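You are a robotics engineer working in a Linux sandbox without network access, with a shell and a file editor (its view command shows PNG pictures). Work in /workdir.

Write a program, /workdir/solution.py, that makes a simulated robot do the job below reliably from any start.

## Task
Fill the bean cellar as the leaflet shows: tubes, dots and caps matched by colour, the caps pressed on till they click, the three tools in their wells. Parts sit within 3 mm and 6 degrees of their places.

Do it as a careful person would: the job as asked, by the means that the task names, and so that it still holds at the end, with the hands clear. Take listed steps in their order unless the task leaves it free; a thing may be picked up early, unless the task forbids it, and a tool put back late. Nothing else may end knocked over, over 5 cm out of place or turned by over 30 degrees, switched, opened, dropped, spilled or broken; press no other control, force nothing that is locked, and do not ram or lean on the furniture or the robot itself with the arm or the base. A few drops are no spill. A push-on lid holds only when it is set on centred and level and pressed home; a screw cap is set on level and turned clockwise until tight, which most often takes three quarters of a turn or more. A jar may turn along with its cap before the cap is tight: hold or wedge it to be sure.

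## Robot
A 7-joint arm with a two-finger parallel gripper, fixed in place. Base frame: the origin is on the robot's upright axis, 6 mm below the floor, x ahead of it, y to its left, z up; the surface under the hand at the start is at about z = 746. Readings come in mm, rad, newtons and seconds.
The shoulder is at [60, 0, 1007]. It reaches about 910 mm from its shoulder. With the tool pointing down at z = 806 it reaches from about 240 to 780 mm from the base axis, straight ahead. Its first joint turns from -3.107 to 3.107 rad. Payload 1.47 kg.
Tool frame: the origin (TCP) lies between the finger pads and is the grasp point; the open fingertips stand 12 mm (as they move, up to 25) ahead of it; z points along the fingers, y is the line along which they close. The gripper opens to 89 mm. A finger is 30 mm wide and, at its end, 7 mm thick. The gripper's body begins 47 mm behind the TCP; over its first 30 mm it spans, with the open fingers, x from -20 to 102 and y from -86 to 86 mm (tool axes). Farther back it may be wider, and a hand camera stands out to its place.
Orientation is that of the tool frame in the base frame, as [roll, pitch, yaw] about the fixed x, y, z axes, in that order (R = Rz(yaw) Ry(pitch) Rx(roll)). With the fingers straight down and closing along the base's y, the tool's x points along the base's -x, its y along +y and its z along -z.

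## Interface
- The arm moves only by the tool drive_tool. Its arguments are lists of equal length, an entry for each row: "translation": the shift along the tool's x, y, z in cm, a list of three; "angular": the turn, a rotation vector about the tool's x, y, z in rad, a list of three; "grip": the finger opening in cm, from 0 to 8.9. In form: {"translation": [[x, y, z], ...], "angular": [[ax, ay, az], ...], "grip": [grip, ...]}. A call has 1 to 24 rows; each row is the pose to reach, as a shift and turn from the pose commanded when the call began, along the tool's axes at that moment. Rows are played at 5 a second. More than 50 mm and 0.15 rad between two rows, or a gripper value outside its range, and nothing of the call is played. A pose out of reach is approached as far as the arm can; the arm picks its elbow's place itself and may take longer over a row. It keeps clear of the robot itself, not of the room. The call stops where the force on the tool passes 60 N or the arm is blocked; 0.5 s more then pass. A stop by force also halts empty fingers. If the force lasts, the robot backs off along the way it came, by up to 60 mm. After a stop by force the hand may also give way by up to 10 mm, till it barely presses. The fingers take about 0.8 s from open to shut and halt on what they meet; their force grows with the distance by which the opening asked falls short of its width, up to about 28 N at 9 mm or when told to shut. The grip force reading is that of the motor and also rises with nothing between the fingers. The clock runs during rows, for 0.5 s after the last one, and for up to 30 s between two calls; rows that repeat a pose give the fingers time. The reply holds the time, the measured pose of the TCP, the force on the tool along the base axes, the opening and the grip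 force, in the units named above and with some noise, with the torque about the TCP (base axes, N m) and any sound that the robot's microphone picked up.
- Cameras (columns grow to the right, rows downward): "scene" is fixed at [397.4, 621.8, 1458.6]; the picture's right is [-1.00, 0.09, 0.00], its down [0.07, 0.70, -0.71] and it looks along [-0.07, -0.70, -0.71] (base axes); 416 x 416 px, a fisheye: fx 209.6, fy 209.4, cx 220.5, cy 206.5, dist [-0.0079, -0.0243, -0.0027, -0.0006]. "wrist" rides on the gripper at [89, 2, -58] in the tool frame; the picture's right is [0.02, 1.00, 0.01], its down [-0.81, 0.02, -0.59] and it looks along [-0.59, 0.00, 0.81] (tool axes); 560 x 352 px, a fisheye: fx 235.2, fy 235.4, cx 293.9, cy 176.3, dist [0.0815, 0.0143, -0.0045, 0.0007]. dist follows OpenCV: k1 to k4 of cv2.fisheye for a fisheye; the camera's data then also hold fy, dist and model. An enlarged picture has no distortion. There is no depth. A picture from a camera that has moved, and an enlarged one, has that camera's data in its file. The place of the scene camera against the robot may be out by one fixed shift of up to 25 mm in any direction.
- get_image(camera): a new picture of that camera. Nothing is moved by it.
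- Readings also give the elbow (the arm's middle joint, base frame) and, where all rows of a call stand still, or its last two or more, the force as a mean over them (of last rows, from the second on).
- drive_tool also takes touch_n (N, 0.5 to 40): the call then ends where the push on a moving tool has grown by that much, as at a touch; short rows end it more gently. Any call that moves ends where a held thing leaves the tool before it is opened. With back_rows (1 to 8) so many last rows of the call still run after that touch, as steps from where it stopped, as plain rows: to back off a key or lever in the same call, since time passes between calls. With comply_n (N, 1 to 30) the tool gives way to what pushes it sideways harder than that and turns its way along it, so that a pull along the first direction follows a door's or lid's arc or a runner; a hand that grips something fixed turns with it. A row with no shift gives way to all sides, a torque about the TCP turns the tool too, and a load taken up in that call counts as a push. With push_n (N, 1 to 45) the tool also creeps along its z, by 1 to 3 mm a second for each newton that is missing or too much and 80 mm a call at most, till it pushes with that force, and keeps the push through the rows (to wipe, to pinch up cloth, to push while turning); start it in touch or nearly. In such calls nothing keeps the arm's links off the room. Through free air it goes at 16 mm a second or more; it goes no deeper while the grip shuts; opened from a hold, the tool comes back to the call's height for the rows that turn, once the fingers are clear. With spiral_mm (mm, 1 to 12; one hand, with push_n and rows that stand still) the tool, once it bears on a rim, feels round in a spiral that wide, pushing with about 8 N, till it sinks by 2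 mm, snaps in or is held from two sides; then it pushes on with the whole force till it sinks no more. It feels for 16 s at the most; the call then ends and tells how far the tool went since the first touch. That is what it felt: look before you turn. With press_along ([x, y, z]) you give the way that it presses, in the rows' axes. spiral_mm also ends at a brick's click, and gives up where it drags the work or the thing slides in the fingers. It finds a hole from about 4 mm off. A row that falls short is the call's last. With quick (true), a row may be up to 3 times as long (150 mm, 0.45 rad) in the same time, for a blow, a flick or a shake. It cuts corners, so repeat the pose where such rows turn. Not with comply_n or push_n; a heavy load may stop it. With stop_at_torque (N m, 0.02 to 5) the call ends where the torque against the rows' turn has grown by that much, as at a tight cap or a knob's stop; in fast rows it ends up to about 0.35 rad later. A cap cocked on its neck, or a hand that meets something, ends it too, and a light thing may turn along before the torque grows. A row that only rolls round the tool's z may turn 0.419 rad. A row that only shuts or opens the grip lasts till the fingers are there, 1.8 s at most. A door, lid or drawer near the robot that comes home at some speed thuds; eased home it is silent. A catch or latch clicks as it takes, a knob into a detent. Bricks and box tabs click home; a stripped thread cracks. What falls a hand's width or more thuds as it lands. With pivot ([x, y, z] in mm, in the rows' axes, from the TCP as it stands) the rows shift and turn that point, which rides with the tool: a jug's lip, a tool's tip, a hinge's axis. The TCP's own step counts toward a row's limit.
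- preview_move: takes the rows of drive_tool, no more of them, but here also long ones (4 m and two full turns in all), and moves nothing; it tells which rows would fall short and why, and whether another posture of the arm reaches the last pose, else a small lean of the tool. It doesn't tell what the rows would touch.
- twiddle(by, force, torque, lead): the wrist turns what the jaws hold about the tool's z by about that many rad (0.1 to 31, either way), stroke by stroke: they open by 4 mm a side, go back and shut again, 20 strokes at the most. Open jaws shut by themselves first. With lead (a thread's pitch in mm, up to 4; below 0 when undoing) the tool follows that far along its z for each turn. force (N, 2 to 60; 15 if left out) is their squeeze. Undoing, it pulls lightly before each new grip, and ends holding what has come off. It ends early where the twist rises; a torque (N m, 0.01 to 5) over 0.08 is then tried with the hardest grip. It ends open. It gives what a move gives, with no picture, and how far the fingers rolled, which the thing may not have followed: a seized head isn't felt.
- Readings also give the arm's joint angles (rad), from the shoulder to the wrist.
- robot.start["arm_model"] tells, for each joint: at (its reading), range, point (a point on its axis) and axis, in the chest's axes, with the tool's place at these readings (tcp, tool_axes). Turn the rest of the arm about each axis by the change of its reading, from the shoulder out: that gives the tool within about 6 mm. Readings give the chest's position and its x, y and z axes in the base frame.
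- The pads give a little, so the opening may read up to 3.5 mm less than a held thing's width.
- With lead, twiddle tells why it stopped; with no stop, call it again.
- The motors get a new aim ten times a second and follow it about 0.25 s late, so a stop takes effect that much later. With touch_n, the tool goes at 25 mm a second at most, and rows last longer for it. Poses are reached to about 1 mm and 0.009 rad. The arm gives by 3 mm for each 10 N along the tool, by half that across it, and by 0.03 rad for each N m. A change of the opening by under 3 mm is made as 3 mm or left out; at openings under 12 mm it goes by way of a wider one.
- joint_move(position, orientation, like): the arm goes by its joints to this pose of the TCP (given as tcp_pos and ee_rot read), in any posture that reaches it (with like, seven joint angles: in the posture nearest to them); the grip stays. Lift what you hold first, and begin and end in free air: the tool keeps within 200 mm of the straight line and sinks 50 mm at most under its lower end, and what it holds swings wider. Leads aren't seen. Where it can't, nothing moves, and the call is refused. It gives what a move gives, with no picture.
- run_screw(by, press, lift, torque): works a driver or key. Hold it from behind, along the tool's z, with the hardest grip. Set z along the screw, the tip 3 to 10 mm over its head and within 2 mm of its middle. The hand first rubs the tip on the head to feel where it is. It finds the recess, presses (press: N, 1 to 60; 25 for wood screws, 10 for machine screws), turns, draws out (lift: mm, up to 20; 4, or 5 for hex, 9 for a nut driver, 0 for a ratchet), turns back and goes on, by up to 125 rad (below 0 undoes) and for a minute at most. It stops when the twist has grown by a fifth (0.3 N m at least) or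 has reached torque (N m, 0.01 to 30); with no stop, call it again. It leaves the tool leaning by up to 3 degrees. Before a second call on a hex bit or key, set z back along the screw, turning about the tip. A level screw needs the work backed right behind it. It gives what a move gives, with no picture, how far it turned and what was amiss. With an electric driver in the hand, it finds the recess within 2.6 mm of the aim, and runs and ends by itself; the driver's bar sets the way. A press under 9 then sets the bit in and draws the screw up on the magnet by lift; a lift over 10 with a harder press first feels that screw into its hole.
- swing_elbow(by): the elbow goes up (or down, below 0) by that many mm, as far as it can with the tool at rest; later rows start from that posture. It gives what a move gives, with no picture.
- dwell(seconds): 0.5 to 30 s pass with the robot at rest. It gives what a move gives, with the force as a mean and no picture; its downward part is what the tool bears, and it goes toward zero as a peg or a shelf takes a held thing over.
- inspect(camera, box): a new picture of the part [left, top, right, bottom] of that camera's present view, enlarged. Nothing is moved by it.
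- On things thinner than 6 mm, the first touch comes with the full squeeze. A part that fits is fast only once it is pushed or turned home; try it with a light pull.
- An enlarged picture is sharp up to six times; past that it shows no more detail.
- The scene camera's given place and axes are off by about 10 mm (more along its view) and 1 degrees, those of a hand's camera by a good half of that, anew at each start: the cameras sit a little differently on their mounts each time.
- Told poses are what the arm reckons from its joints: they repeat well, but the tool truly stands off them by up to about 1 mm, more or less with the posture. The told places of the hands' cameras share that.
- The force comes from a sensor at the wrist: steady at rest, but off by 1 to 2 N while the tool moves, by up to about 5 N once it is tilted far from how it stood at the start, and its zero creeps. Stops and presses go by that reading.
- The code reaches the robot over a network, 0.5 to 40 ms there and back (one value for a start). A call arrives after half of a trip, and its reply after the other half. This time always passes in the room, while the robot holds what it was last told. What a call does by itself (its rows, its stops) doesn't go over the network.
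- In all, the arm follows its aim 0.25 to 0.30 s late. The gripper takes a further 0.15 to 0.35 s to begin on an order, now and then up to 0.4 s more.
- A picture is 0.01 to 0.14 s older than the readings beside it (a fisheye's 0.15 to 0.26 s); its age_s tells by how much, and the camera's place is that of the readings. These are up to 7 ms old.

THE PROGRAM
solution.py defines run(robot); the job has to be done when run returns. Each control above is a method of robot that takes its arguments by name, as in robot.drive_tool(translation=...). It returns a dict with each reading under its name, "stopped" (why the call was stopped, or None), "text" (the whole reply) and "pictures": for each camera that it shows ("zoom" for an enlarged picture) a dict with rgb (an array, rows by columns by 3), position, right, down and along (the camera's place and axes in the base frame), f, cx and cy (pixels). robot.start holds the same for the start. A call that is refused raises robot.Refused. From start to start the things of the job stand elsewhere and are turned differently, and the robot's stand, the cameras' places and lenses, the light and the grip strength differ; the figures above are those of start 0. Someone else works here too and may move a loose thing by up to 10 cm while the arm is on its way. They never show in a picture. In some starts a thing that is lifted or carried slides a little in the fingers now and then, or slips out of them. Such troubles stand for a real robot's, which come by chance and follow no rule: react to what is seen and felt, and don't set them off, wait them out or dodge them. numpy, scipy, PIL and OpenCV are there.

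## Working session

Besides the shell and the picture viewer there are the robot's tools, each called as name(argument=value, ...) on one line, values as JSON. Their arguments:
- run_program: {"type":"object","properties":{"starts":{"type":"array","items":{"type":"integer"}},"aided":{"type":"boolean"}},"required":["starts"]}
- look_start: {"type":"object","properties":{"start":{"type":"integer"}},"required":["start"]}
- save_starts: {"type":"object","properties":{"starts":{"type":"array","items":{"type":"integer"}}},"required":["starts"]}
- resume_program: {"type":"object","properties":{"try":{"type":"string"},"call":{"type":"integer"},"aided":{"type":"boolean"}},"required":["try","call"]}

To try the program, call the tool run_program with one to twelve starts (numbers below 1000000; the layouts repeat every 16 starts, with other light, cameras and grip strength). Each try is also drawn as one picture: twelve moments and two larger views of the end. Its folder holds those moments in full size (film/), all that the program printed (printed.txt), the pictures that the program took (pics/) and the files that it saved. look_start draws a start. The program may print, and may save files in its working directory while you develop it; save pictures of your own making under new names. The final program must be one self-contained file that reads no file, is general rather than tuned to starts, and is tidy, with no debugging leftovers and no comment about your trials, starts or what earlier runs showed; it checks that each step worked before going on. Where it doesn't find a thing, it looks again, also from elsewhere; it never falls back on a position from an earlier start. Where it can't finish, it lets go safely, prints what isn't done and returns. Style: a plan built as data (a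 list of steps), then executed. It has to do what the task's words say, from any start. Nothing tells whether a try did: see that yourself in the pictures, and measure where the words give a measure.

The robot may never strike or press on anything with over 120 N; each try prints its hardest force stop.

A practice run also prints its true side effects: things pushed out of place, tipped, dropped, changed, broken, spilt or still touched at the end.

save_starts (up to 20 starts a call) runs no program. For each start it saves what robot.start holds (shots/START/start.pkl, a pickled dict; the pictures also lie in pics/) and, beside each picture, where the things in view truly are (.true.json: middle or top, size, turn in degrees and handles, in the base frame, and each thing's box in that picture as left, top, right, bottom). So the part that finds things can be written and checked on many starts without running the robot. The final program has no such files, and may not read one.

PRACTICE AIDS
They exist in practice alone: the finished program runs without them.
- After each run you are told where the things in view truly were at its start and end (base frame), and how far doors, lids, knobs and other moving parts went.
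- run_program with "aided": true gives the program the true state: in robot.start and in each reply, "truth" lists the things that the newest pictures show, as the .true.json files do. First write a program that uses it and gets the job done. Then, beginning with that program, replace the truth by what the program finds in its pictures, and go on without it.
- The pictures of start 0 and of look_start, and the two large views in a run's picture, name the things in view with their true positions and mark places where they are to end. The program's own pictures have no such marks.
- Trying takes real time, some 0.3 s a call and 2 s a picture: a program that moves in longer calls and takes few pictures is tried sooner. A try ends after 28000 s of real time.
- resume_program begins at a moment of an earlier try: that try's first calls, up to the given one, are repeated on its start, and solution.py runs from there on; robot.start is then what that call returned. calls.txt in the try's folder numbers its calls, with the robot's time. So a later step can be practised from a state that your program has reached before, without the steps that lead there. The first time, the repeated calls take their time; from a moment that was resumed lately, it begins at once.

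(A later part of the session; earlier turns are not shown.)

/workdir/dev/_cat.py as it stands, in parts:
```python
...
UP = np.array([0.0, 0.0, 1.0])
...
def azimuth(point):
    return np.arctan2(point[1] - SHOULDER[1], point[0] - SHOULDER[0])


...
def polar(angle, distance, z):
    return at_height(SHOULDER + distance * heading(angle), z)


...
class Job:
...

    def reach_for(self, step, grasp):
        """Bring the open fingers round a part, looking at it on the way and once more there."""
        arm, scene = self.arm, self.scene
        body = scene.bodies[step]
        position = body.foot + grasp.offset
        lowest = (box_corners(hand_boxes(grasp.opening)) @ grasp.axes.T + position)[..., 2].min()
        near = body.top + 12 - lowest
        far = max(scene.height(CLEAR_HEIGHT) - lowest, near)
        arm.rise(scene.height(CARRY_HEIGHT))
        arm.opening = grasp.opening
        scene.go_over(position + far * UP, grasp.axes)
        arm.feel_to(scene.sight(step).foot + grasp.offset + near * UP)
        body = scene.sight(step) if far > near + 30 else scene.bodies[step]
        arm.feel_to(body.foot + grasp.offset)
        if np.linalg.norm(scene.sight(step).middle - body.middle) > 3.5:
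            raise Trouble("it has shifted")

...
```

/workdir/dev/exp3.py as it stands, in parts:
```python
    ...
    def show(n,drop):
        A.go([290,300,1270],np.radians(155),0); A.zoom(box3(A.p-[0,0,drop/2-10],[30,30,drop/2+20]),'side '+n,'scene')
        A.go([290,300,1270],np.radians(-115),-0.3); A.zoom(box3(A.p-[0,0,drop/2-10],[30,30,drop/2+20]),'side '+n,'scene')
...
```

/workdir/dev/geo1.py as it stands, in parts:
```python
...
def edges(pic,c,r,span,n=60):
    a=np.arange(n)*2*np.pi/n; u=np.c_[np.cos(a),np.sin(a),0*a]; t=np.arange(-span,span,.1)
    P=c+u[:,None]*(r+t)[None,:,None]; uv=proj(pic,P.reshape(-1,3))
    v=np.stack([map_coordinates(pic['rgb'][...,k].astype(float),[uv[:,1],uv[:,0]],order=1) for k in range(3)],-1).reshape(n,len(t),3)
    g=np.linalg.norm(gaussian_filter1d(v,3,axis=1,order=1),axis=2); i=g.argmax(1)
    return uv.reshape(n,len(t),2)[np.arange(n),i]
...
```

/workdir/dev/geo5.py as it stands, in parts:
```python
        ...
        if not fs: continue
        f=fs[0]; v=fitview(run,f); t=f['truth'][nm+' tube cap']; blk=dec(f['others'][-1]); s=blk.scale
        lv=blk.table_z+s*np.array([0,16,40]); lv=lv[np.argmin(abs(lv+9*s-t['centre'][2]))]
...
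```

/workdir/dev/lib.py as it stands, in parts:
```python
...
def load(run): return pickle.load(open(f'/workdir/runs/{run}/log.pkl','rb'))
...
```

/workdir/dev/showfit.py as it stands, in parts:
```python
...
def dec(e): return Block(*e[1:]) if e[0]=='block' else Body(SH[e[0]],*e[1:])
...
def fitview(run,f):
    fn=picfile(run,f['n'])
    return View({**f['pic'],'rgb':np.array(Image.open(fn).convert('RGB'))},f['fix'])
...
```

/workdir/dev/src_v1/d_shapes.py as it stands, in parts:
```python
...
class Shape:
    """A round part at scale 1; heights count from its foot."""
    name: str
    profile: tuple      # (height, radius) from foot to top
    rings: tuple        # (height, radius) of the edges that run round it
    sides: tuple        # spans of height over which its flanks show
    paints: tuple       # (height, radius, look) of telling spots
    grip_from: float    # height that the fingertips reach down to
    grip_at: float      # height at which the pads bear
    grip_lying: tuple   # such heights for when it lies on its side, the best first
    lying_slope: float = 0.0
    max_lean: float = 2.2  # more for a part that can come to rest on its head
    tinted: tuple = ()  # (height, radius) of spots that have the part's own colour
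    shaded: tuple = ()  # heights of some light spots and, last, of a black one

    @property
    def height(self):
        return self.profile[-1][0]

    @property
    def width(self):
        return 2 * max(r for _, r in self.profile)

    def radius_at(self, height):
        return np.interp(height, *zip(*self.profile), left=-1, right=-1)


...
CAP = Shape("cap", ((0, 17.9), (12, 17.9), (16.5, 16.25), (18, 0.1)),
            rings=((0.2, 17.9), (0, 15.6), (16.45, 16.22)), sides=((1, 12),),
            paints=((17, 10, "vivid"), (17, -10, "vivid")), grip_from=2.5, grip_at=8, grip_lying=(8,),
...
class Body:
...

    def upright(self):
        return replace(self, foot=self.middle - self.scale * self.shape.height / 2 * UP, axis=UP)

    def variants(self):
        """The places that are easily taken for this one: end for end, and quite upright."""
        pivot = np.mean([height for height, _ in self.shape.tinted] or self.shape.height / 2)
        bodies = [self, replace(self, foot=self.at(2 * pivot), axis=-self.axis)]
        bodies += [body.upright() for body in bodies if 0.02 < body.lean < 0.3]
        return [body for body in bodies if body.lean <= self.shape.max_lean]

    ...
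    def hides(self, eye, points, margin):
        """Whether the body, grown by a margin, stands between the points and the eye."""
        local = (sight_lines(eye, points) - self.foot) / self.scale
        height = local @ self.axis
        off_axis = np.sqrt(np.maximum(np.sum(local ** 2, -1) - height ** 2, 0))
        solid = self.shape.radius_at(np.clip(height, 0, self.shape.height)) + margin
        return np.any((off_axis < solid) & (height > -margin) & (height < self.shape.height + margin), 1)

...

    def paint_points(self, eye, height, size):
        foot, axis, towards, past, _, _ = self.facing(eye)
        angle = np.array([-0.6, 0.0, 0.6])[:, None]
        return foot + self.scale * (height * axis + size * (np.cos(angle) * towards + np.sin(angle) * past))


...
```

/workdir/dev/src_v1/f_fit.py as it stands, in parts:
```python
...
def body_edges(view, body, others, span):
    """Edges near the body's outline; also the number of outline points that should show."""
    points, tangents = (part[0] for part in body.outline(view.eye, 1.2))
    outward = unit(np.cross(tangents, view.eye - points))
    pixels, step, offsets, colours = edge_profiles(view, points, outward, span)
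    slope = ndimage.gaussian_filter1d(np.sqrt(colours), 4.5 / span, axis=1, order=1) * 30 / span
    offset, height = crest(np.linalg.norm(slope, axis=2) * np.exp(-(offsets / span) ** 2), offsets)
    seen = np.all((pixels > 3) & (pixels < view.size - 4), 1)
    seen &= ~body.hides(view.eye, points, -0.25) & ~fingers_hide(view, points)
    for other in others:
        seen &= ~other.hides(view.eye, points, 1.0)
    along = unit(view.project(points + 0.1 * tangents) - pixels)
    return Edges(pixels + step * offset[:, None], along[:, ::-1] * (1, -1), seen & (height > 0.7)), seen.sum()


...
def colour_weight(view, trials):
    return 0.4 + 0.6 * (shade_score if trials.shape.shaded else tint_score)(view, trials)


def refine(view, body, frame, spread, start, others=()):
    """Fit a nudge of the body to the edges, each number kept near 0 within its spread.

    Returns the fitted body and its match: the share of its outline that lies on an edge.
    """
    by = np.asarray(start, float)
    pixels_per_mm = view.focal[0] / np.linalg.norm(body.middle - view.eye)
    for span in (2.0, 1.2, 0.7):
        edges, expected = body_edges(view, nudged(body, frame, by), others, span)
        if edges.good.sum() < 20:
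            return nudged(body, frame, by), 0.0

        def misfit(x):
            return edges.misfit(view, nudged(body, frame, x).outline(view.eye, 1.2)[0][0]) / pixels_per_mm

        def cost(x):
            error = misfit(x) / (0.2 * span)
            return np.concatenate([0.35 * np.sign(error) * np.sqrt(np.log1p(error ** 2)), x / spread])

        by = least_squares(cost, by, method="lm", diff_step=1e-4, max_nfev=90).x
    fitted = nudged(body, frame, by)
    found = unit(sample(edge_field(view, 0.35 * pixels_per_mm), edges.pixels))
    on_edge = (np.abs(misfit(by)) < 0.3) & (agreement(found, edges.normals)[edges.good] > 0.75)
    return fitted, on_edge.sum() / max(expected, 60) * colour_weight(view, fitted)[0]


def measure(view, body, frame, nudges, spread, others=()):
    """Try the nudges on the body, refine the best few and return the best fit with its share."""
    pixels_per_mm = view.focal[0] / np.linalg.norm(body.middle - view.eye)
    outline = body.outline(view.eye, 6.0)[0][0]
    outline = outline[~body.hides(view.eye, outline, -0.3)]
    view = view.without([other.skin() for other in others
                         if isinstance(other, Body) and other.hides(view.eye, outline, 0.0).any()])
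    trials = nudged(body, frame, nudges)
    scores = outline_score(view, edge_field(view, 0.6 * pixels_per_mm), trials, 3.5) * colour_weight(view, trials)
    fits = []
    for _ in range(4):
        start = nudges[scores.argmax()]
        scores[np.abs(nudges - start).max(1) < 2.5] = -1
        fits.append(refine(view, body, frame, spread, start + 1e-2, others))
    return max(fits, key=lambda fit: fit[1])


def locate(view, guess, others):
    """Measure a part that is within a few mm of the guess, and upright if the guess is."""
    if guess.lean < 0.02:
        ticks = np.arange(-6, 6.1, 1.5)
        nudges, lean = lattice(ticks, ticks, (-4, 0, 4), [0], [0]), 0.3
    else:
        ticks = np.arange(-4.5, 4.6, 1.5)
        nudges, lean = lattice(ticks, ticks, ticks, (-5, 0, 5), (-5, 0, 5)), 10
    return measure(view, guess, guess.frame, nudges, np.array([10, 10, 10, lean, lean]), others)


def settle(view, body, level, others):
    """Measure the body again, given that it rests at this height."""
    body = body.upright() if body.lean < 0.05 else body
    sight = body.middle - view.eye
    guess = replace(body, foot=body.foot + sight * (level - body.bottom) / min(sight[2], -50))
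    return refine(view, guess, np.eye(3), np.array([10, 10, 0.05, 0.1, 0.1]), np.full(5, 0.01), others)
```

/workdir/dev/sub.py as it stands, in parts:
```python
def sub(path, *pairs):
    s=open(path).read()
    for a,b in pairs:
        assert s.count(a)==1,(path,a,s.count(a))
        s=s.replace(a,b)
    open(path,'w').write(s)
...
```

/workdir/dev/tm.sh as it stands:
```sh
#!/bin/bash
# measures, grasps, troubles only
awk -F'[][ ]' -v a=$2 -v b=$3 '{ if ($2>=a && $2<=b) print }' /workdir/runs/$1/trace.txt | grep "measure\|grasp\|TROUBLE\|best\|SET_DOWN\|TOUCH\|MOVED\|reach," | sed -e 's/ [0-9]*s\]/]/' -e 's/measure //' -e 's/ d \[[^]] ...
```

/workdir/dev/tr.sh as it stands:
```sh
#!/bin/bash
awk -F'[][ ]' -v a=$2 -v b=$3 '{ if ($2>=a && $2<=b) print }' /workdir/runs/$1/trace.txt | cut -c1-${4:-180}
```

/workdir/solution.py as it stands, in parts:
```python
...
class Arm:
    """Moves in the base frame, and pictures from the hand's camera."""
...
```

View /tmp/m.png

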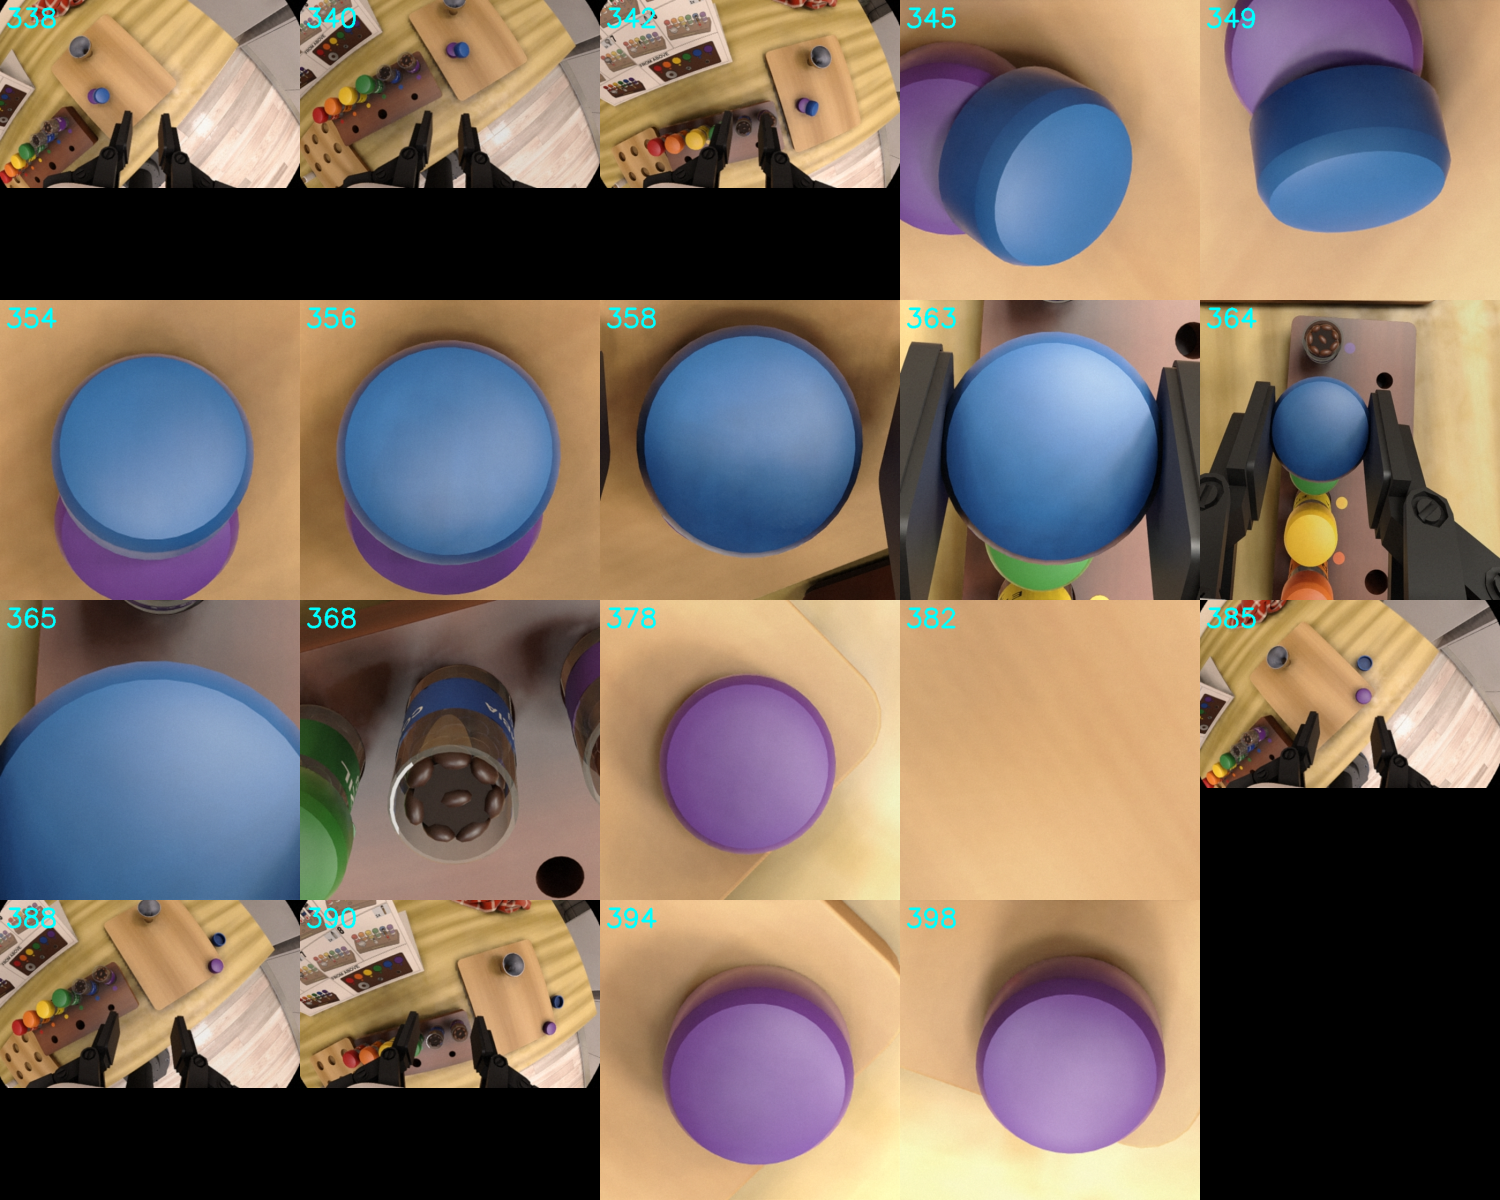

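```bash
cd /workdir && cat dev/t13.py && python3 - <<'E'
import sys; sys.path.insert(0,'dev')
from sub import *
sub('src/d_shapes.py',
 ("rings=((0.2, 17.9), (0, 15.6), (16.45, 16.22))","rings=((0.2, 17.9), (0, 16.2), (0, 15.2), (16.45, 16.22))"),
 ('''    @property
    def frame(self):''','''    @property
    def slant(self):
        """How far it is from standing straight, on its foot or on its head."""
        return min(self.lean, np.pi - self.lean)

    @property
    def frame(self):'''),
 ('''    def upright(self):
        return replace(self, foot=self.middle - self.scale * self.shape.height / 2 * UP, axis=UP)
''','''    def straight(self):
        axis = np.sign(self.axis[2]) * UP
        return replace(self, foot=self.middle - self.scale * self.shape.height / 2 * axis, axis=axis)
'''),
 ("end for end, and quite upright.","end for end, and standing straight."),
 ('''        bodies += [body.upright() for body in bodies if 0.02 < body.lean < 0.3]
''','''        if self.slant > 0.02 and np.sin(self.slant) * self.shape.height < 25:
            bodies += [body.straight() for body in bodies]
'''),
 ('''    def paint_points(self''','''    def shown_outline(self, eye):
        points = self.outline(eye, 6.0)[0][0]
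        return points[~self.hides(eye, points, -0.3)]

    def paint_points(self'''))
sub('src/f_fit.py',
 ('''    outline = body.outline(view.eye, 6.0)[0][0]
    outline = outline[~body.hides(view.eye, outline, -0.3)]
''','''    outline = body.shown_outline(view.eye)
'''),
 ('''and upright if the guess is."""
    if guess.lean < 0.02:''','''and stands straight if the guess does."""
    if guess.slant < 0.02:'''),
 ("body = body.upright() if body.lean < 0.05 else body","body = body.straight() if body.slant < 0.07 else body"),
 ("also the number of outline points that should show.","also which of the outline's points should show."),
 ("seen & (height > 0.7)), seen.sum()","seen & (height > 0.7)), seen"),
 ("edges, expected = body_edges","edges, seen = body_edges"),
 ('''    return fitted, on_edge.sum() / max(expected, 60) * colour_weight(view, fitted)[0]
''','''    share = extent(edges.normals[edges.good][on_edge]) / max(extent(edges.normals[seen]), 55)
    return fitted, share * colour_weight(view, fitted)[0]
'''),
 ('''def refine(view''','''def extent(normals):
    """The number of edge points, counted less the more they all run the same way."""
    return 2 * np.sqrt(max(np.linalg.det(normals.T @ normals), 0))


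def refine(view'''))
E
cat > dev/t16.py <<'E'
from showfit import *
from multiprocessing import Pool
def job(a):
    run,f,t=a
    v=fitview(run,f); oth=[dec(o) for o in f['others']]; g=dec(f['guess'])
    out=[]
    for ax in (UP,-UP):
        b=replace(g,foot=np.array(t['centre'])-9*g.scale*ax+(1,-1,1),axis=ax)
        b,m=locate(v,b,oth); out.append((m,len(b.shown_outline(v.eye)),b.middle-t['centre']))
    return run,f['n'],t['tilt'],out
J=[];U=[]
for r in sorted(glob.glob('/workdir/runs/01[457]*/fits.pkl')):
    run=r.split('/')[3]; seen=set()
    for f in pickle.load(open(r,'rb')):
        if f['guess'][0]=='cap' and f['where'] in('confirm','reach_for') and f['n'] not in seen:
            t=f['truth'].get(f['step'].replace(' cap',' tube cap')); seen.add(f['n'])
            if t and np.linalg.norm(dec(f['guess']).middle-t['centre'])<12:
                if t['tilt']>178: J.append((run,f,t))
                if t['tilt']<2 and f['where']=='confirm': U.append((run,f,t))
with Pool(8) as p: R=p.map(job,J+U)
for grp in (180,0):
    S=[r for r in R if abs(r[2]-grp)<5]
    m=np.array([[o[0] for o in r[3]] for r in S]); n=np.array([[o[1] for o in r[3]] for r in S]); e=(m-.42)*n
    k=1 if grp else 0; d=np.array([r[3][k][2] for r in S])
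    print(grp,len(S),'up',np.percentile(m[:,0],[0,10,50,90,100]),'inv',np.percentile(m[:,1],[0,10,50,90,100]),'n',n.mean(0),'margin',np.sort(e[:,k]-e[:,1-k])[:8],np.median(e[:,k]-e[:,1-k]),'err',d.mean(0),d.std(0))
E
nproc; cd dev && time python3 t16.py
```

```text
# true and false match rates of locate
from t11 import *
def one(a):
    run,f=a; v=fitview(run,f); g=dec(f['guess']); p,ax,w=v.picture['hand']
    v=v.without(box_corners(hand_boxes(w)[[0,1,2,4,5,6]])@ax.T+p); O=[dec(o) for o in f['others']]
    b,m=locate(v,g,O); ok=any(kind(n) is g.shape and np.linalg.norm(b.middle-t['centre'])<4 and abs(np.degrees(b.lean)-t['tilt'])<15 for n,t in f['truth'].items())
    out=[(g.shape.name,'true' if ok else 'wrong',m,run,f['n'],f['where'])]
    if g.shape in (BRUSH,MISTER,FUNNEL) or f['n']%4: return out
    pass; rng=np.random.default_rng(f['n'])
    for s in (BRUSH,MISTER,FUNNEL):
        for axis,k in ((UP,'absent up'),(heading(rng.uniform(0,6.28)),'absent lying')):
            q=Body(s,g.scale,g.middle+rng.normal(0,8,3)-axis*s.height/2,axis); out.append((s.name,k,locate(v,q,O)[1],run,f['n'],f['where']))
    return out
if __name__=='__main__':
    S=[];N=[]
    for run in sorted(os.listdir('/workdir/runs')):
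        if run<'012' or not os.path.exists(f'/workdir/runs/{run}/fits.pkl'): continue
        for f in pickle.load(open(f'/workdir/runs/{run}/fits.pkl','rb')):
            if f['where']!='gauge_held': (S if f['fit'][0] in ('brush','mister','funnel') else N).append((run,f))
    R=sum(Pool(2).map(one,S+N[::len(N)//20]),[])
    for k in sorted({r[:2] for r in R}):
        r=sorted([x for x in R if x[:2]==k],key=lambda x:x[2]); print(k,len(r),np.percentile([x[2] for x in r],[0,10,50,90,100]))
        if k[1]=='true': print('    low',[(x[3][4:],x[4],x[5][:5],'%.2f'%x[2]) for x in r[:3]])
        if k[1]=='wrong': print('    high',[(x[3][4:],x[4],x[5][:5],'%.2f'%x[2]) for x in r[-12:] if x[2]>.45])
2
180 79 up [0.6  0.66 0.79 0.9  0.98] inv [0.62 0.66 0.77 0.89 0.96] n [27.86 56.01] margin [-1.13  0.11  2.29  2.42  2.7   2.86  3.24  4.05] 9.387295730278868 err [ 0.28 -0.39 -0.93] [0.7  0.74 0.86]
0 26 up [0.89 0.92 0.95 0.98 0.99] inv [0.41 0.47 0.58 0.71 0.72] n [29.   54.42] margin [-1.49 -0.67 -0.59  1.57  1.77  2.85  3.44  3.93] 6.9328436131364155 err [0.33 0.05 0.2 ] [0.71 0.57 0.75]
real	1m21.042s
user	2m31.116s
sys	0m8.529s
```

```bash
cd /workdir && sed -i 's/(0, 16.2), (0, 15.2), (16.45/(0, 16.2), (0.9, 15.25), (16.45/' src/d_shapes.py && cd dev && python3 t16.py; cd ..; sed -i 's/(0, 16.2), (0.9, 15.25), (16.45/(0, 16.3), (0.2, 15.3), (16.45/' src/d_shapes.py && cd dev && python3 t16.py
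```

```text
180 79 up [0.6  0.66 0.79 0.9  0.98] inv [0.61 0.78 0.84 0.9  0.95] n [27.86 53.7 ] margin [1.1  3.78 3.81 4.15 5.96 6.15 7.54 7.65] 12.1217565539175 err [ 0.28 -0.38 -0.73] [0.63 0.72 0.85]
0 26 up [0.89 0.92 0.95 0.98 0.99] inv [0.43 0.47 0.57 0.66 0.71] n [29.   54.42] margin [1.03 1.86 2.67 2.82 2.84 3.62 4.36 5.09] 7.709444779241339 err [0.33 0.05 0.2 ] [0.71 0.57 0.75]
180 79 up [0.6  0.66 0.79 0.9  0.98] inv [0.62 0.7  0.86 0.93 1.  ] n [27.86 58.04] margin [2.79 3.78 4.57 5.14 5.57 6.15 7.03 7.91] 14.028976276172529 err [ 0.28 -0.46 -1.55] [0.76 0.89 0.94]
0 26 up [0.89 0.92 0.95 0.98 0.99] inv [0.45 0.45 0.55 0.66 0.7 ] n [29.   56.42] margin [0.74 1.47 2.63 2.64 3.05 3.43 3.86 4.51] 8.425190362861489 err [0.33 0.05 0.2 ] [0.71 0.57 0.75]
```

```bash
cd /workdir && grep -n "rings=((0.2" src/d_shapes.py && sed -i 's/(0, 16.3), (0.2, 15.3), (16.45/(0, 16.2), (0.9, 15.25), (16.45/' src/d_shapes.py && grep -n "rings=((0.2" src/d_shapes.py && diff -r dev/src_v1 src | grep -c '^[<>]'; cat dev/scanlib.py dev/t8.py; head -3 solution.py; grep -c "practice harness" solution.py
```

```text
37:            rings=((0.2, 17.9), (0, 16.3), (0.2, 15.3), (16.45, 16.22)), sides=((1, 12),),
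37:            rings=((0.2, 17.9), (0, 16.2), (0.9, 15.25), (16.45, 16.22)), sides=((1, 12),),
44
from showfit import *
import types
def scan_views(run,sc):
    V=[]
    for p in sc['pics']:
        pic={**p,'rgb':np.array(Image.open(picfile(run,p['n'])).convert('RGB'))}
        pos,ax,w=p['hand']; V.append(Arm.view_of(types.SimpleNamespace(position=pos,axes=ax,width=w,fix=sc['fix']),pic))
    return V
def first_scans(pattern='0*'):
    for run in ['005_start16','005_start19','005_start25','005_start12','005_start20']:
        if not glob.fnmatch.fnmatch(run,pattern): continue
        L=load(run); fix,b=pickle.load(open(f'/workdir/runs/{run}/cal.pkl','rb'))
        V=[Arm.view_of(types.SimpleNamespace(position=p['tcp'],axes=p['R'],width=p['width'],fix=fix),p) for p in L if p['tag']=='survey']
        yield run,V,Block(b.top,b.yaw,b.scale),L[0]['all']
    for f in sorted(glob.glob(f'/workdir/runs/{pattern}/scans.pkl')):
        run=f.split('/')[-2]; S=pickle.load(open(f,'rb'))
        if S: yield run,scan_views(run,S[0]),dec(S[0]['block']),S[0]['truth']
from scanlib import *
for run,V,b,T in first_scans(sys.argv[1] if len(sys.argv)>1 else '0*'):
    st=pickle.load(open('/workdir/shots/0/start.pkl','rb')); j=Job(types.SimpleNamespace(start=st)); sc=j.scene
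    t0=time.time(); sc.block=b; sc.holes=dict(zip(COLOURS,HOLES)); sc.go=lambda *a:None; it=itertools.cycle(V); j.arm.snapshot=lambda:next(it)
    import _cat; _cat.SURVEY_STATIONS=[(0,400)]*len(V)
    sc.survey()
    print(run,' '.join('%s%s:%.0f'%(str(s)[:2],s.shape.name[0],np.linalg.norm((B.middle-t)[:2])) for s,B in sc.bodies.items() for t in [[t['centre'] for n,t in T.items() if kind(n) is s.shape and n.startswith(s.colour or '')][0]]),'%.0fs'%(time.time()-t0))
    t0=time.time(); out=[]
    for s in PLAN:
        try:
            g=j.choose_grasp(s); h=g.held(sc.bodies[s]); c,ax=j.choose_upright_pose(s,sc.seat(s).foot,h,g.width)
            out.append('%.0f/%.0f/%.0f@%.0f'%(g.cost,sc.surroundings(s).room(sc.bodies[s].foot+g.offset,g.axes,g.opening),c,np.degrees(wrap(np.arctan2(ax[1,0],ax[0,0])-b.yaw))))
        except Trouble: out.append('X')
        sc.bodies[s]=sc.seat(s)
    print('   ',*out,'%.1fs'%(time.time()-t0),[len(sc.viewpoints(s,sc.seat(s))) for s in PLAN[::5]])
"""Fill the bean cellar: six tubes, six caps and three tools, in the leaflet's order.

The hand camera is calibrated on the holes of the block, the parts are found in a
1
```

```bash
cd /workdir && dev/tr.sh 015_start37 143 157 210 | grep -v "measure\|held"; echo; dev/tr.sh 015_start39 368 377 210 | grep -v "measure\|held"
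```

```text
[143 252s]    d 15 [379.6 433.6 972.9] F [0 0 0] w 45.2 T[381 435 793]/0
[144 253s]    d 5 [379.8 435.5 888.8] F [0 0 0] w 45.2 T[381 435 793]/0
[146 256s]    d 5 t5 [380.9 435.7 875.7] F [0 0 0] w 44.8 T[381 435 793]/0
[147 258s]    d 12 t5 [381.  435.7 829.1] F [0 0 0] w 44.8 T[381 435 793]/0
[149 261s]    d 2 [381.  435.8 829.3] F [0 0 0] w 31.2 T[381 435 793]/0
[150 262s]    d 3 [380.9 435.8 849.6] F [ 0  0 -1] w 31.2 T[381 435 813]/0
[151 264s]    d 5 [380.5 435.6 962.8] F [0 0 0] w 31.2 out of reach, approached as far as the arm can: row 5 (row 5: joint 6 at its end (1 is at the shoulder); short T[381 434 927]/0
[152 265s]    d 11 [384.3 434.2 961.9] F [0 0 0] w 31.2 out of reach, approached as far as the arm can: row 1 (row 1: joint 6, 7 at its end (1 is at the shoulder); sh T[385 433 926]/0
[153 266s]    d 4 [384.1 433.1 967.3] F [ 0  0 -1] w 31.2 out of reach, approached as far as the arm can: row 1 (row 1: joint 6, 7 at its end (1 is at the shoulder); sh T[385 432 931]/0
[154 266s] joint_move REFUSED it found no way there; nothing moved
[153 266s] PERFORM blue tube
[154 267s]    d 1 [383.2 431.8 973.1] F [0 0 0] w 31.2 T[384 431 937]/0
[155 268s]    d 11 [383.2 432.  973.2] F [0 0 0] w 31.2 out of reach, approached as far as the arm can: row 1 (row 1: joint 6 at its end (1 is at the shoulder); short T[384 431 937]/1
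[156 268s]    d 3 [381.7 430.7 981.5] F [0 0 0] w 31.2 out of reach, approached as far as the arm can: row 1 (row 1: joint 6, 7 at its end (1 is at the shoulder); sh T[383 430 945]/1
[157 268s] joint_move REFUSED it found no way there; nothing moved
[156 268s] PERFORM purple tube
[156 268s] SET_DOWN
[157 270s]    d 6 [380.1 434.1 972.1] F [ 0  0 -1] w 31.2 T[371 589 793]/0

[368 803s]    d 11 t5 [586.5  85.5 822.8] F [0 0 1] w 42.8 T[586  86 789]/0
[370 806s]    d 2 [586.5  85.5 823. ] F [0 0 1] w 28.3 T[586  85 789]/0
[371 807s]    d 3 [586.2  85.9 843. ] F [0 0 0] w 28.3 T[585  86 809]/0
[372 808s]    d 5 [585.7  85.9 972.1] F [0 0 0] w 28.3 T[585  85 938]/0
[373 810s]    d 12 [566.7 185.7 970.6] F [0 0 0] w 28.3 out of reach, approached as far as the arm can: row 5 (row 5: joint 6, 7 at its end (1 is at the shoulder); sh T[566 185 936]/0
[374 811s]    d 3 [565.  184.7 979.6] F [0 0 0] w 28.3 out of reach, approached as far as the arm can: row 1 (row 1: joint 6, 7 at its end (1 is at the shoulder); sh T[565 185 946]/1
[375 811s] joint_move REFUSED it found no way there; nothing moved
[374 811s] PERFORM green tube
[375 812s]    d 9 [552.1 220.6 976.3] F [0 0 0] w 28.3 out of reach, approached as far as the arm can: row 3 (row 3: joint 6, 7 at its end (1 is at the shoulder); sh T[552 220 942]/1
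[376 813s]    d 3 [550.3 219.5 984.5] F [0 0 0] w 28.3 out of reach, approached as far as the arm can: row 1 (row 1: joint 6, 7 at its end (1 is at the shoulder); sh T[551 219 950]/1
[377 813s] joint_move REFUSED it found no way there; nothing moved
[376 813s] PERFORM blue tube
[376 813s] SET_DOWN
[377 815s]    d 9 [586.5  86.  971.4] F [0 0 0] w 28.3 T[675  72 789]/0
```

```bash
cd /workdir && for r in 015_start37 015_start39 015_start35 015_start4 015_start6 017_start111; do echo == $r; grep "   j \|REFUSED\|out of reach" runs/$r/trace.txt | sed -e 's/out of reach, approached as far as the arm can: row [0-9]* //' -e 's/F \[[^]]*\]//' -e 's/ T\[.*//' -e 's/(1 is at.*//' | cut -c1-120 | awk 'NR<=7'; done; python3 - <<'E'
import pickle
s=pickle.load(open('/workdir/shots/0/start.pkl','rb'))
for j in s['arm_model']['joints']: print(j)
E
dev/tm.sh 015_start37 90 146 110 | grep "grasp\|TROUBLE"
```

```text
== 015_start37
[1 4s]    j 0 [ 367.8  342.1 1085.9]  w 88.8 
[33 57s]    j 0 [ 510.6  164.7 1057.6]  w 88.8 
[151 264s]    d 5 [380.5 435.6 962.8]  w 31.2 (row 5: joint 6 at its end 
[152 265s]    d 11 [384.3 434.2 961.9]  w 31.2 (row 1: joint 6, 7 at its end 
[153 266s]    d 4 [384.1 433.1 967.3]  w 31.2 (row 1: joint 6, 7 at its end 
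[154 266s] joint_move REFUSED it found no way there; nothing moved
[155 268s]    d 11 [383.2 432.  973.2]  w 31.2 (row 1: joint 6 at its end 
== 015_start39
[2 4s]    j 0 [ 204.3  436.4 1086.4]  w 88.7 
[20 38s]    j 0 [ 531.5  -90.9 1056.8]  w 88.7 
[144 310s]    j 0 [ 534.    74.5 1057. ]  w 16.7
[185 384s]    d 15 [441.  384.1 970.9]  w 16.0 (row 3: joint 6 at its end 
[186 385s]    d 3 [440.3 382.8 979.9]  w 16.0 (row 1: joint 6 at its end 
[187 392s]    j 0 [ 397.2  341.5 1056.8]  w 16.0
[203 428s]    j 0 [ 517.3  146.3 1057. ]  w 16.0
== 015_start35
[1 4s]    j 0 [ 474.1  199.2 1085.7]  w 88.7 
[31 55s]    j 0 [ 539.8  -19.7 1057.8]  w 88.7 
[116 235s]    j 0 [ 523.1 -125.6 1057.9]  w 19.6
[180 386s]    j 0 [ 449.7  280.  1058. ]  w 45.2
[690 1267s]    j 0 [ 517.9 -144.4 1058.3]  w 41.1
[703 1293s]    d 24 [ 515.2 -409.4  972.9]  w 67.2 (row 14: joint 7 at its end 
[704 1294s]    d 3 [ 514.6 -410.4  976.8]  w 67.2 (row 1: joint 7 at its end 
== 015_start4
[2 4s]    j 0 [ 318.   380.9 1085.9]  w 88.9 
[34 57s]    j 0 [ 488.   216.7 1060.6]  w 88.9 
[168 292s]    d 13 [396.4 543.2 975.4]  w 41.6 (row 8: the arm is stretched; short by 15.0 mm and 0.052
[169 293s]    d 3 [393.9 541.7 983.9]  w 41.6 (row 1: the arm is stretched; short by 20.0 mm and 0.0 r
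[170 298s]    j 0 [ 266.8  432.4 1060.6]  w 41.6
== 015_start6
[2 5s]    j 0 [ 499.3  136.3 1085.6]  w 88.7 
[121 217s]    j 0 [ 534.8   69.9 1051.8]  w 44.1
[417 703s]    d 16 [774.6  64.3 967.4]  w 33.9 (row 14: the arm is stretched; short by 7.0 mm and 0.03
[418 704s]    d 3 [774.2  63.7 971. ]  w 33.9 (row 1: the arm is stretched; short by 25.0 mm and 0.0 r
[419 706s]    j 0 [ 539.1   -3.2 1052. ]  w 33.9
== 017_start111
[1 3s]    j 0 [ 282.1  403.1 1086. ]  w 88.8 
[29 52s]    j 0 [ 304.2  412.7 1051. ]  w 88.8 
[425 743s]    d 15 [ 697.7 -177.2  966.3]  w 51.4 (row 7: the arm is stretched; short by 3.0 mm and 0.035 
[426 745s]    d 3 [ 696.3 -178.4  976.2]  w 51.4 (row 1: the arm is stretched; short by 18.0 mm and 0.0 r
[427 749s]    j 0 [ 529.2  -98.8 1050.9]  w 51.4
[111] grasp [180. -6. 35.] az 43 open 45 room 10.5
[124] TROUBLE go it slipped out of the fingers
[141] TROUBLE choose_grasp there is no good way to take it
[141] grasp [-180. 0. 54.] az 54 open 45 room 57.5Traceback (most recent call last):
  File "<stdin>", line 3, in <module>
KeyError: 'joints'
```

```bash
cd /workdir && python3 - <<'E'
import pickle
s=pickle.load(open('/workdir/shots/0/start.pkl','rb'))
print(s['arm_model'])
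E
ls runs/015_start37/pics | sed -n 60,63p; cat runs/015_start37/pics/$(ls runs/015_start37/pics | grep json | sed -n 30p) | tr -d ' \n' | cut -c1-500; echo; ls runs/015_start37/film; dev/tr.sh 015_start37 122 143 100 | grep "  d "
```

```text
{'at': [1.16274, -0.26791, -0.64158, 2.15461, -0.17104, 1.20794, -2.53893], 'range': [[-3.05433, 3.05433], [-2.02458, 2.05949], [-3.05433, 3.05433], [-0.05236, 3.15905], [-3.05433, 3.05433], [-1.65806, 3.10669], [-3.05433, 3.05433]], 'point': [[60.0, 0.0, 0.0], [60.0, 0.0, 0.0], [29.2, -71.2, 282.5], [74.2, -46.4, 293.7], [368.4, 138.6, 243.7], [368.4, 138.6, 243.7], [431.2, 181.5, 146.7]], 'axis': [[0.0, 0.0, 1.0], [-0.9179, 0.3968, 0.0], [-0.1051, -0.243, 0.9643], [-0.5063, 0.8477, 0.1585], [0.7721, 0.5274, -0.3546], [-0.5643, 0.8256, -0.0007], [0.0008, -0.0003, -1.0]], 'slides': [False, False, False, False, False, False, False], 'tcp': [431.3, 181.4, -3.1], 'tool_axes': [[-1.0, 0.0031, -0.0008], [0.0031, 1.0, -0.0003], [0.0008, -0.0003, -1.0]]}
102_zoom.png
109_zoom.json
109_zoom.png
115_zoom.json
{"position":[546.7,333.9,930.6],"right":[0.5218,-0.853,0.0139],"down":[-0.6934,-0.4147,0.5892],"along":[-0.4968,-0.317,-0.8079],"f":464.7,"cx":247.5,"cy":260.4,"age_s":0.181}

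00_0s.png
01_50s.png
02_91s.png
03_151s.png
04_240s.png
05_371s.png
06_512s.png
07_717s.png
08_887s.png
09_1098s.png
10_1286s.png
11_1536s.png
[122 213s]    d 5 [557.6 468.8 972.7] F [0 0 0] w 31.2 T[559 468 935]/0
[124 216s]    d 9 [557.4 389.2 972.7] F [0 0 0] w 19.2 T[522 516 757]/90
[125 217s]    d 1 [557.4 389.2 972.7] F [0 0 0] w 19.2 T[522 516 757]/90
[126 220s]    d 9 [606.2 270.9 972.8] F [0 0 0] w 19.2 T[522 516 757]/90
[128 220s]    d 1 [606.2 271.  972.7] F [0 0 0] w 19.2 T[522 516 757]/90
[129 223s]    d 9 [455.4 311.2 972.6] F [0 0 0] w 19.2 T[522 516 757]/90
[131 223s]    d 1 [455.5 311.4 973.5] F [0 0 0] w 19.2 T[522 516 757]/90
[132 226s]    d 9 [457.4 466.7 972.5] F [0 0 0] w 19.2 T[522 516 757]/90
[134 233s]    d 1 [457.2 466.7 973.9] F [0 0 0] w 19.2 T[522 516 757]/90
[135 236s]    d 9 [456.9 436.  974. ] F [0 0 0] w 19.2 T[522 516 757]/90
[136 238s]    d 5 [457.  437.3 909.8] F [0 0 0] w 19.2 T[522 516 757]/90
[138 240s]    d 3 [456.5 436.5 973.9] F [0 0 0] w 19.2 T[522 516 757]/90
[139 243s]    d 12 [535.4 414.8 972.8] F [0 0 0] w 19.2 T[522 516 757]/90
[140 245s]    d 5 [535.2 414.8 910.4] F [0 0 0] w 19.2 T[522 516 757]/90
[142 248s]    d 3 [534.8 414.7 973.4] F [0 0 0] w 19.2 T[381 435 793]/0
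[143 252s]    d 15 [379.6 433.6 972.9] F [0 0 0] w 45.2 T[381 435 793]/0
```

```bash
cd /workdir && cat src/a_* src/b_* src/bw_* src/g_* > solution.py && cat >> solution.py <<'E'
def run(robot):
    arm = Arm(robot); arm.opening = 20
    print(arm.position, np.round(arm.joints, 2), robot.start["elbow"], robot.start["ee_rot"])
E
```

```text
(no output)
```

resume_program(try="015_start37", call=150)

```text
start 37: the program crashed; ended at 262 s after 0 calls; force stops 0; side effects: cellar tube blue is still touched; cellar tube green was dropped, not set down; picture: runs/018_start37/film.png
truly, at the start (base frame, mm): bean cellar block middle [552.0, 301.0, 763.0], turned 37.0 degrees; red bean tube middle [345.0, 492.0, 793.0], turned 124.0 degrees; orange bean tube middle [308.0, 550.0, 793.0], turned -5.0 degrees; yellow bean tube middle [407.0, 532.0, 793.0], turned 123.0 degrees; green bean tube middle [559.0, 468.0, 788.0], turned 56.0 degrees; blue bean tube middle [381.0, 435.0, 793.0], turned 119.0 degrees; purple bean tube middle [371.0, 589.0, 793.0], turned -64.0 degrees; bean funnel middle [811.0, 146.0, 778.0], turned -176.0 degrees; bean mister middle [233.0, 483.0, 786.0], turned 19.0 degrees; grinder brush middle [289.0, 395.0, 791.0], turned -44.0 degrees; red tube cap middle [657.0, 55.0, 768.0], turned 119.0 degrees; orange tube cap middle [668.0, 146.0, 768.0], turned -115.0 degrees; yellow tube cap middle [622.0, 97.0, 768.0], turned 167.0 degrees; green tube cap middle [708.0, -33.0, 768.0], turned -45.0 degrees; blue tube cap middle [758.0, 16.0, 768.0], turned 156.0 degrees; purple tube cap middle [720.0, 106.0, 768.0], turned 104.0 degrees
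truly, at the end (base frame, mm): bean cellar block middle [552.0, 301.0, 763.0], turned 37.0 degrees; red bean tube middle [440.0, 254.0, 800.0], turned 85.0 degrees; orange bean tube middle [478.0, 282.0, 800.0], turned -33.0 degrees; yellow bean tube middle [516.0, 311.0, 800.0], turned 87.0 degrees; green bean tube middle [522.0, 516.0, 757.0], turned 32.0 degrees; blue bean tube middle [381.0, 435.0, 813.0], turned 119.0 degrees; purple bean tube middle [371.0, 589.0, 793.0], turned -64.0 degrees; bean funnel middle [811.0, 146.0, 778.0], turned -176.0 degrees; bean mister middle [233.0, 483.0, 786.0], turned 19.0 degrees; grinder brush middle [289.0, 395.0, 791.0], turned -44.0 degrees; yellow tube cap middle [622.0, 97.0, 768.0], turned 167.0 degrees; green tube cap middle [708.0, -33.0, 768.0], turned -45.0 degrees; blue tube cap middle [758.0, 16.0, 768.0], turned 156.0 degrees; purple tube cap middle [720.0, 106.0, 768.0], turned 104.0 degrees; bean tube board middle [327.0, 481.0, 750.0], turned -58.0 degrees; bean cellar leaflet middle [786.0, 516.0, 874.0], turned -25.0 degrees
Traceback (most recent call last):
  File "solution.py", line 380, in run
    arm = Arm(robot); arm.opening = 20
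  File "solution.py", line 253, in __init__
    self.lens = robot.start["pictures"]["wrist"]
                ~~~~~~~~~~~~~~~~~~~~~~~^^^^^^^^^
KeyError: 'wrist'
```

```bash
cd /workdir && cat > solution.py <<'E'
import numpy as np
def run(robot):
    s = robot.start
    print(s["tcp_pos"], np.round(s["joint angles"], 2), s["elbow"], s["ee_rot"])
    r = robot.drive_tool(translation=[[0, 0, -3], [0, 0, -6], [0, 0, -9], [0, 0, -12]], angular=[[0, 0, 0]] * 4, grip=[1.92] * 4)
    print(r["tcp_pos"], np.round(r["joint angles"], 2), r["elbow"], r["stopped"])
    for by in (100, 100):
        try:
            r = robot.swing_elbow(by=by); print(r["tcp_pos"], np.round(r["joint angles"], 2), r["elbow"])
        except Exception as e: print(e)
E
```

```text
(no output)
```

resume_program(try="015_start37", call=150)

```text
start 37: the program ran to its end; ended at 266 s after 3 calls; force stops 0; side effects: cellar tube blue is still touched; cellar tube green was dropped, not set down; picture: runs/019_start37/film.png
truly, at the start (base frame, mm): bean cellar block middle [552.0, 301.0, 763.0], turned 37.0 degrees; red bean tube middle [345.0, 492.0, 793.0], turned 124.0 degrees; orange bean tube middle [308.0, 550.0, 793.0], turned -5.0 degrees; yellow bean tube middle [407.0, 532.0, 793.0], turned 123.0 degrees; green bean tube middle [559.0, 468.0, 788.0], turned 56.0 degrees; blue bean tube middle [381.0, 435.0, 793.0], turned 119.0 degrees; purple bean tube middle [371.0, 589.0, 793.0], turned -64.0 degrees; bean funnel middle [811.0, 146.0, 778.0], turned -176.0 degrees; bean mister middle [233.0, 483.0, 786.0], turned 19.0 degrees; grinder brush middle [289.0, 395.0, 791.0], turned -44.0 degrees; red tube cap middle [657.0, 55.0, 768.0], turned 119.0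 degrees; orange tube cap middle [668.0, 146.0, 768.0], turned -115.0 degrees; yellow tube cap middle [622.0, 97.0, 768.0], turned 167.0 degrees; green tube cap middle [708.0, -33.0, 768.0], turned -45.0 degrees; blue tube cap middle [758.0, 16.0, 768.0], turned 156.0 degrees; purple tube cap middle [720.0, 106.0, 768.0], turned 104.0 degrees
truly, at the end (base frame, mm): bean cellar block middle [552.0, 301.0, 763.0], turned 37.0 degrees; red bean tube middle [440.0, 254.0, 800.0], turned 85.0 degrees; orange bean tube middle [478.0, 282.0, 800.0], turned -33.0 degrees; yellow bean tube middle [516.0, 311.0, 800.0], turned 87.0 degrees; green bean tube middle [522.0, 516.0, 757.0], turned 32.0 degrees; blue bean tube middle [381.0, 433.0, 932.0], turned 119.0 degrees; purple bean tube middle [371.0, 589.0, 793.0], turned -64.0 degrees; bean funnel middle [811.0, 146.0, 778.0], turned -176.0 degrees; bean mister middle [233.0, 483.0, 786.0], turned 19.0 degrees; grinder brush middle [289.0, 395.0, 791.0], turned -44.0 degrees; red tube cap middle [657.0, 55.0, 768.0], turned 119.0 degrees; orange tube cap middle [668.0, 146.0, 768.0], turned -115.0 degrees; yellow tube cap middle [622.0, 97.0, 768.0], turned 167.0 degrees; green tube cap middle [708.0, -33.0, 768.0], turned -45.0 degrees; blue tube cap middle [758.0, 16.0, 768.0], turned 156.0 degrees; purple tube cap middle [720.0, 106.0, 768.0], turned 104.0 degrees
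[380.9, 436.2, 849.5] [ 1.22  1.02 -0.7   1.   -2.53 -1.3   2.83] [186.0, 242.2, 1126.9] [-3.136, -0.004, 0.932]
[380.4, 434.5, 968.9] [ 1.04  1.06 -0.56  0.46 -2.66 -1.67  3.  ] [225.3, 225.0, 1111.1] None
[380.4, 434.5, 968.9] [ 1.04  1.06 -0.56  0.47 -2.66 -1.67  3.  ] [225.0, 225.0, 1111.9]
[380.4, 434.5, 968.8] [ 1.04  1.06 -0.56  0.47 -2.66 -1.67  3.  ] [225.0, 225.0, 1111.9]
```

```bash
cd /workdir && dev/tr.sh 015_start37 30 34 100 && cat src/a_* > solution.py && cat >> solution.py <<'E'
def run(robot):
    s = robot.start
    def show(r): print(r["tcp_pos"], np.round(r["joint angles"], 2), r["ee_rot"], r["clock"]); return r
    show(s)
    p = np.array([510.6, 164.7, 1057.6]); az = float(azimuth(p))
    def jm(p, tilt, like):
        try: return show(robot.joint_move(position=p.tolist(), orientation=[np.pi, -tilt, az], like=[float(x) for x in like]))
        except Exception as e: print(e)
    like = [az, 0, 0, 1.8, 0, 1.3, 0]
    jm(p, .57, like); jm(p, .57, like); jm(p, 0, like); jm(p, 0.57, like)
E
```

```text
[30 52s]    d 10 [ 470.2  422.8 1057.8] F [0 0 0] w 88.8 
[32 53s]    d 1 [ 470.1  423.  1057.9] F [0 0 0] w 88.8 
[33 57s]    j 0 [ 510.6  164.7 1057.6] F [0 0 0] w 88.8 
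[34 59s]    d 8 [ 615.   202.  1058.6] F [0 0 0] w 88.8 
```

resume_program(try="015_start37", call=32)

```text
start 37: the program ran to its end; ended at 62 s after 4 calls; force stops 0; side effects: none; picture: runs/020_start37/film.png
truly, at the start (base frame, mm): bean cellar block middle [552.0, 301.0, 763.0], turned 37.0 degrees; red bean tube middle [345.0, 492.0, 793.0], turned 124.0 degrees; orange bean tube middle [308.0, 550.0, 793.0], turned -5.0 degrees; yellow bean tube middle [407.0, 532.0, 793.0], turned 123.0 degrees; green bean tube middle [559.0, 468.0, 788.0], turned 56.0 degrees; blue bean tube middle [381.0, 435.0, 793.0], turned 119.0 degrees; purple bean tube middle [371.0, 589.0, 793.0], turned -64.0 degrees; bean funnel middle [811.0, 146.0, 778.0], turned -176.0 degrees; bean mister middle [233.0, 483.0, 786.0], turned 19.0 degrees; grinder brush middle [289.0, 395.0, 791.0], turned -44.0 degrees; red tube cap middle [657.0, 55.0, 768.0], turned 119.0 degrees; orange tube cap middle [668.0, 146.0, 768.0], turned -115.0 degrees; yellow tube cap middle [622.0, 97.0, 768.0], turned 167.0 degrees; green tube cap middle [708.0, -33.0, 768.0], turned -45.0 degrees; blue tube cap middle [758.0, 16.0, 768.0], turned 156.0 degrees; purple tube cap middle [720.0, 106.0, 768.0], turned 104.0 degrees
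truly, at the end (base frame, mm): bean cellar block middle [552.0, 301.0, 763.0], turned 37.0 degrees; red bean tube middle [345.0, 492.0, 793.0], turned 124.0 degrees; orange bean tube middle [308.0, 550.0, 793.0], turned -5.0 degrees; yellow bean tube middle [407.0, 532.0, 793.0], turned 123.0 degrees; green bean tube middle [559.0, 468.0, 788.0], turned 56.0 degrees; blue bean tube middle [381.0, 435.0, 793.0], turned 119.0 degrees; purple bean tube middle [371.0, 589.0, 793.0], turned -64.0 degrees; bean funnel middle [811.0, 146.0, 778.0], turned -176.0 degrees; bean mister middle [233.0, 483.0, 786.0], turned 19.0 degrees; grinder brush middle [289.0, 395.0, 791.0], turned -44.0 degrees; red tube cap middle [657.0, 55.0, 768.0], turned 119.0 degrees; orange tube cap middle [668.0, 146.0, 768.0], turned -115.0 degrees; yellow tube cap middle [622.0, 97.0, 768.0], turned 167.0 degrees; green tube cap middle [708.0, -33.0, 768.0], turned -45.0 degrees; blue tube cap middle [758.0, 16.0, 768.0], turned 156.0 degrees; purple tube cap middle [720.0, 106.0, 768.0], turned 104.0 degrees
[470.2, 423.1, 1058.0] [ 2.22 -0.08 -1.39  2.03 -0.15  0.56  0.11] [-3.138, -0.576, 0.796] 53.0
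[510.9, 164.4, 1057.5] [-0.32 -0.47  0.61  2.37  0.49  0.63 -0.35] [-3.14, -0.572, 0.346] 56.6
[510.6, 164.8, 1057.6] [-0.32 -0.47  0.61  2.37  0.49  0.63 -0.35] [-3.14, -0.572, 0.348] 57.4
[511.0, 164.5, 1057.7] [ 0.29 -0.    0.06  1.78  0.    1.36  0.  ] [-3.141, -0.002, 0.349] 59.7
[510.7, 164.8, 1057.8] [-0.32 -0.47  0.61  2.37  0.49  0.64 -0.35] [-3.136, -0.568, 0.346] 62.1
```

```bash
cd /workdir && cat src/a_* > solution.py && cat >> solution.py <<'E'
def run(robot):
    def show(r): print(r["tcp_pos"], np.round(r["joint angles"], 2), r["clock"], r["stopped"]); return r
    r = show(robot.drive_tool(translation=[[0, 0, -3], [0, 0, -6], [0, 0, -9], [0, 0, -12]], angular=[[0, 0, 0]] * 4, grip=[1.92] * 4))
    az = float(azimuth(r["tcp_pos"])); p = polar(az, 480, 1057)
    def jm(p, tilt, like):
        try: return show(robot.joint_move(position=p.tolist(), orientation=[np.pi, -tilt, az], like=[float(x) for x in like]))
        except Exception as e: print(tilt, e)
    like = [az, 0, 0, 1.8, 0, 1.3, 0]
    jm(p, 0, like); jm(p, 0.6, like); jm(p, 0.6, like); jm(polar(az, 580, 1080), 1.1, like); jm(polar(az, 580, 1080), 1.1, like); jm(p, 0, like)
E
```

```text
(no output)
```

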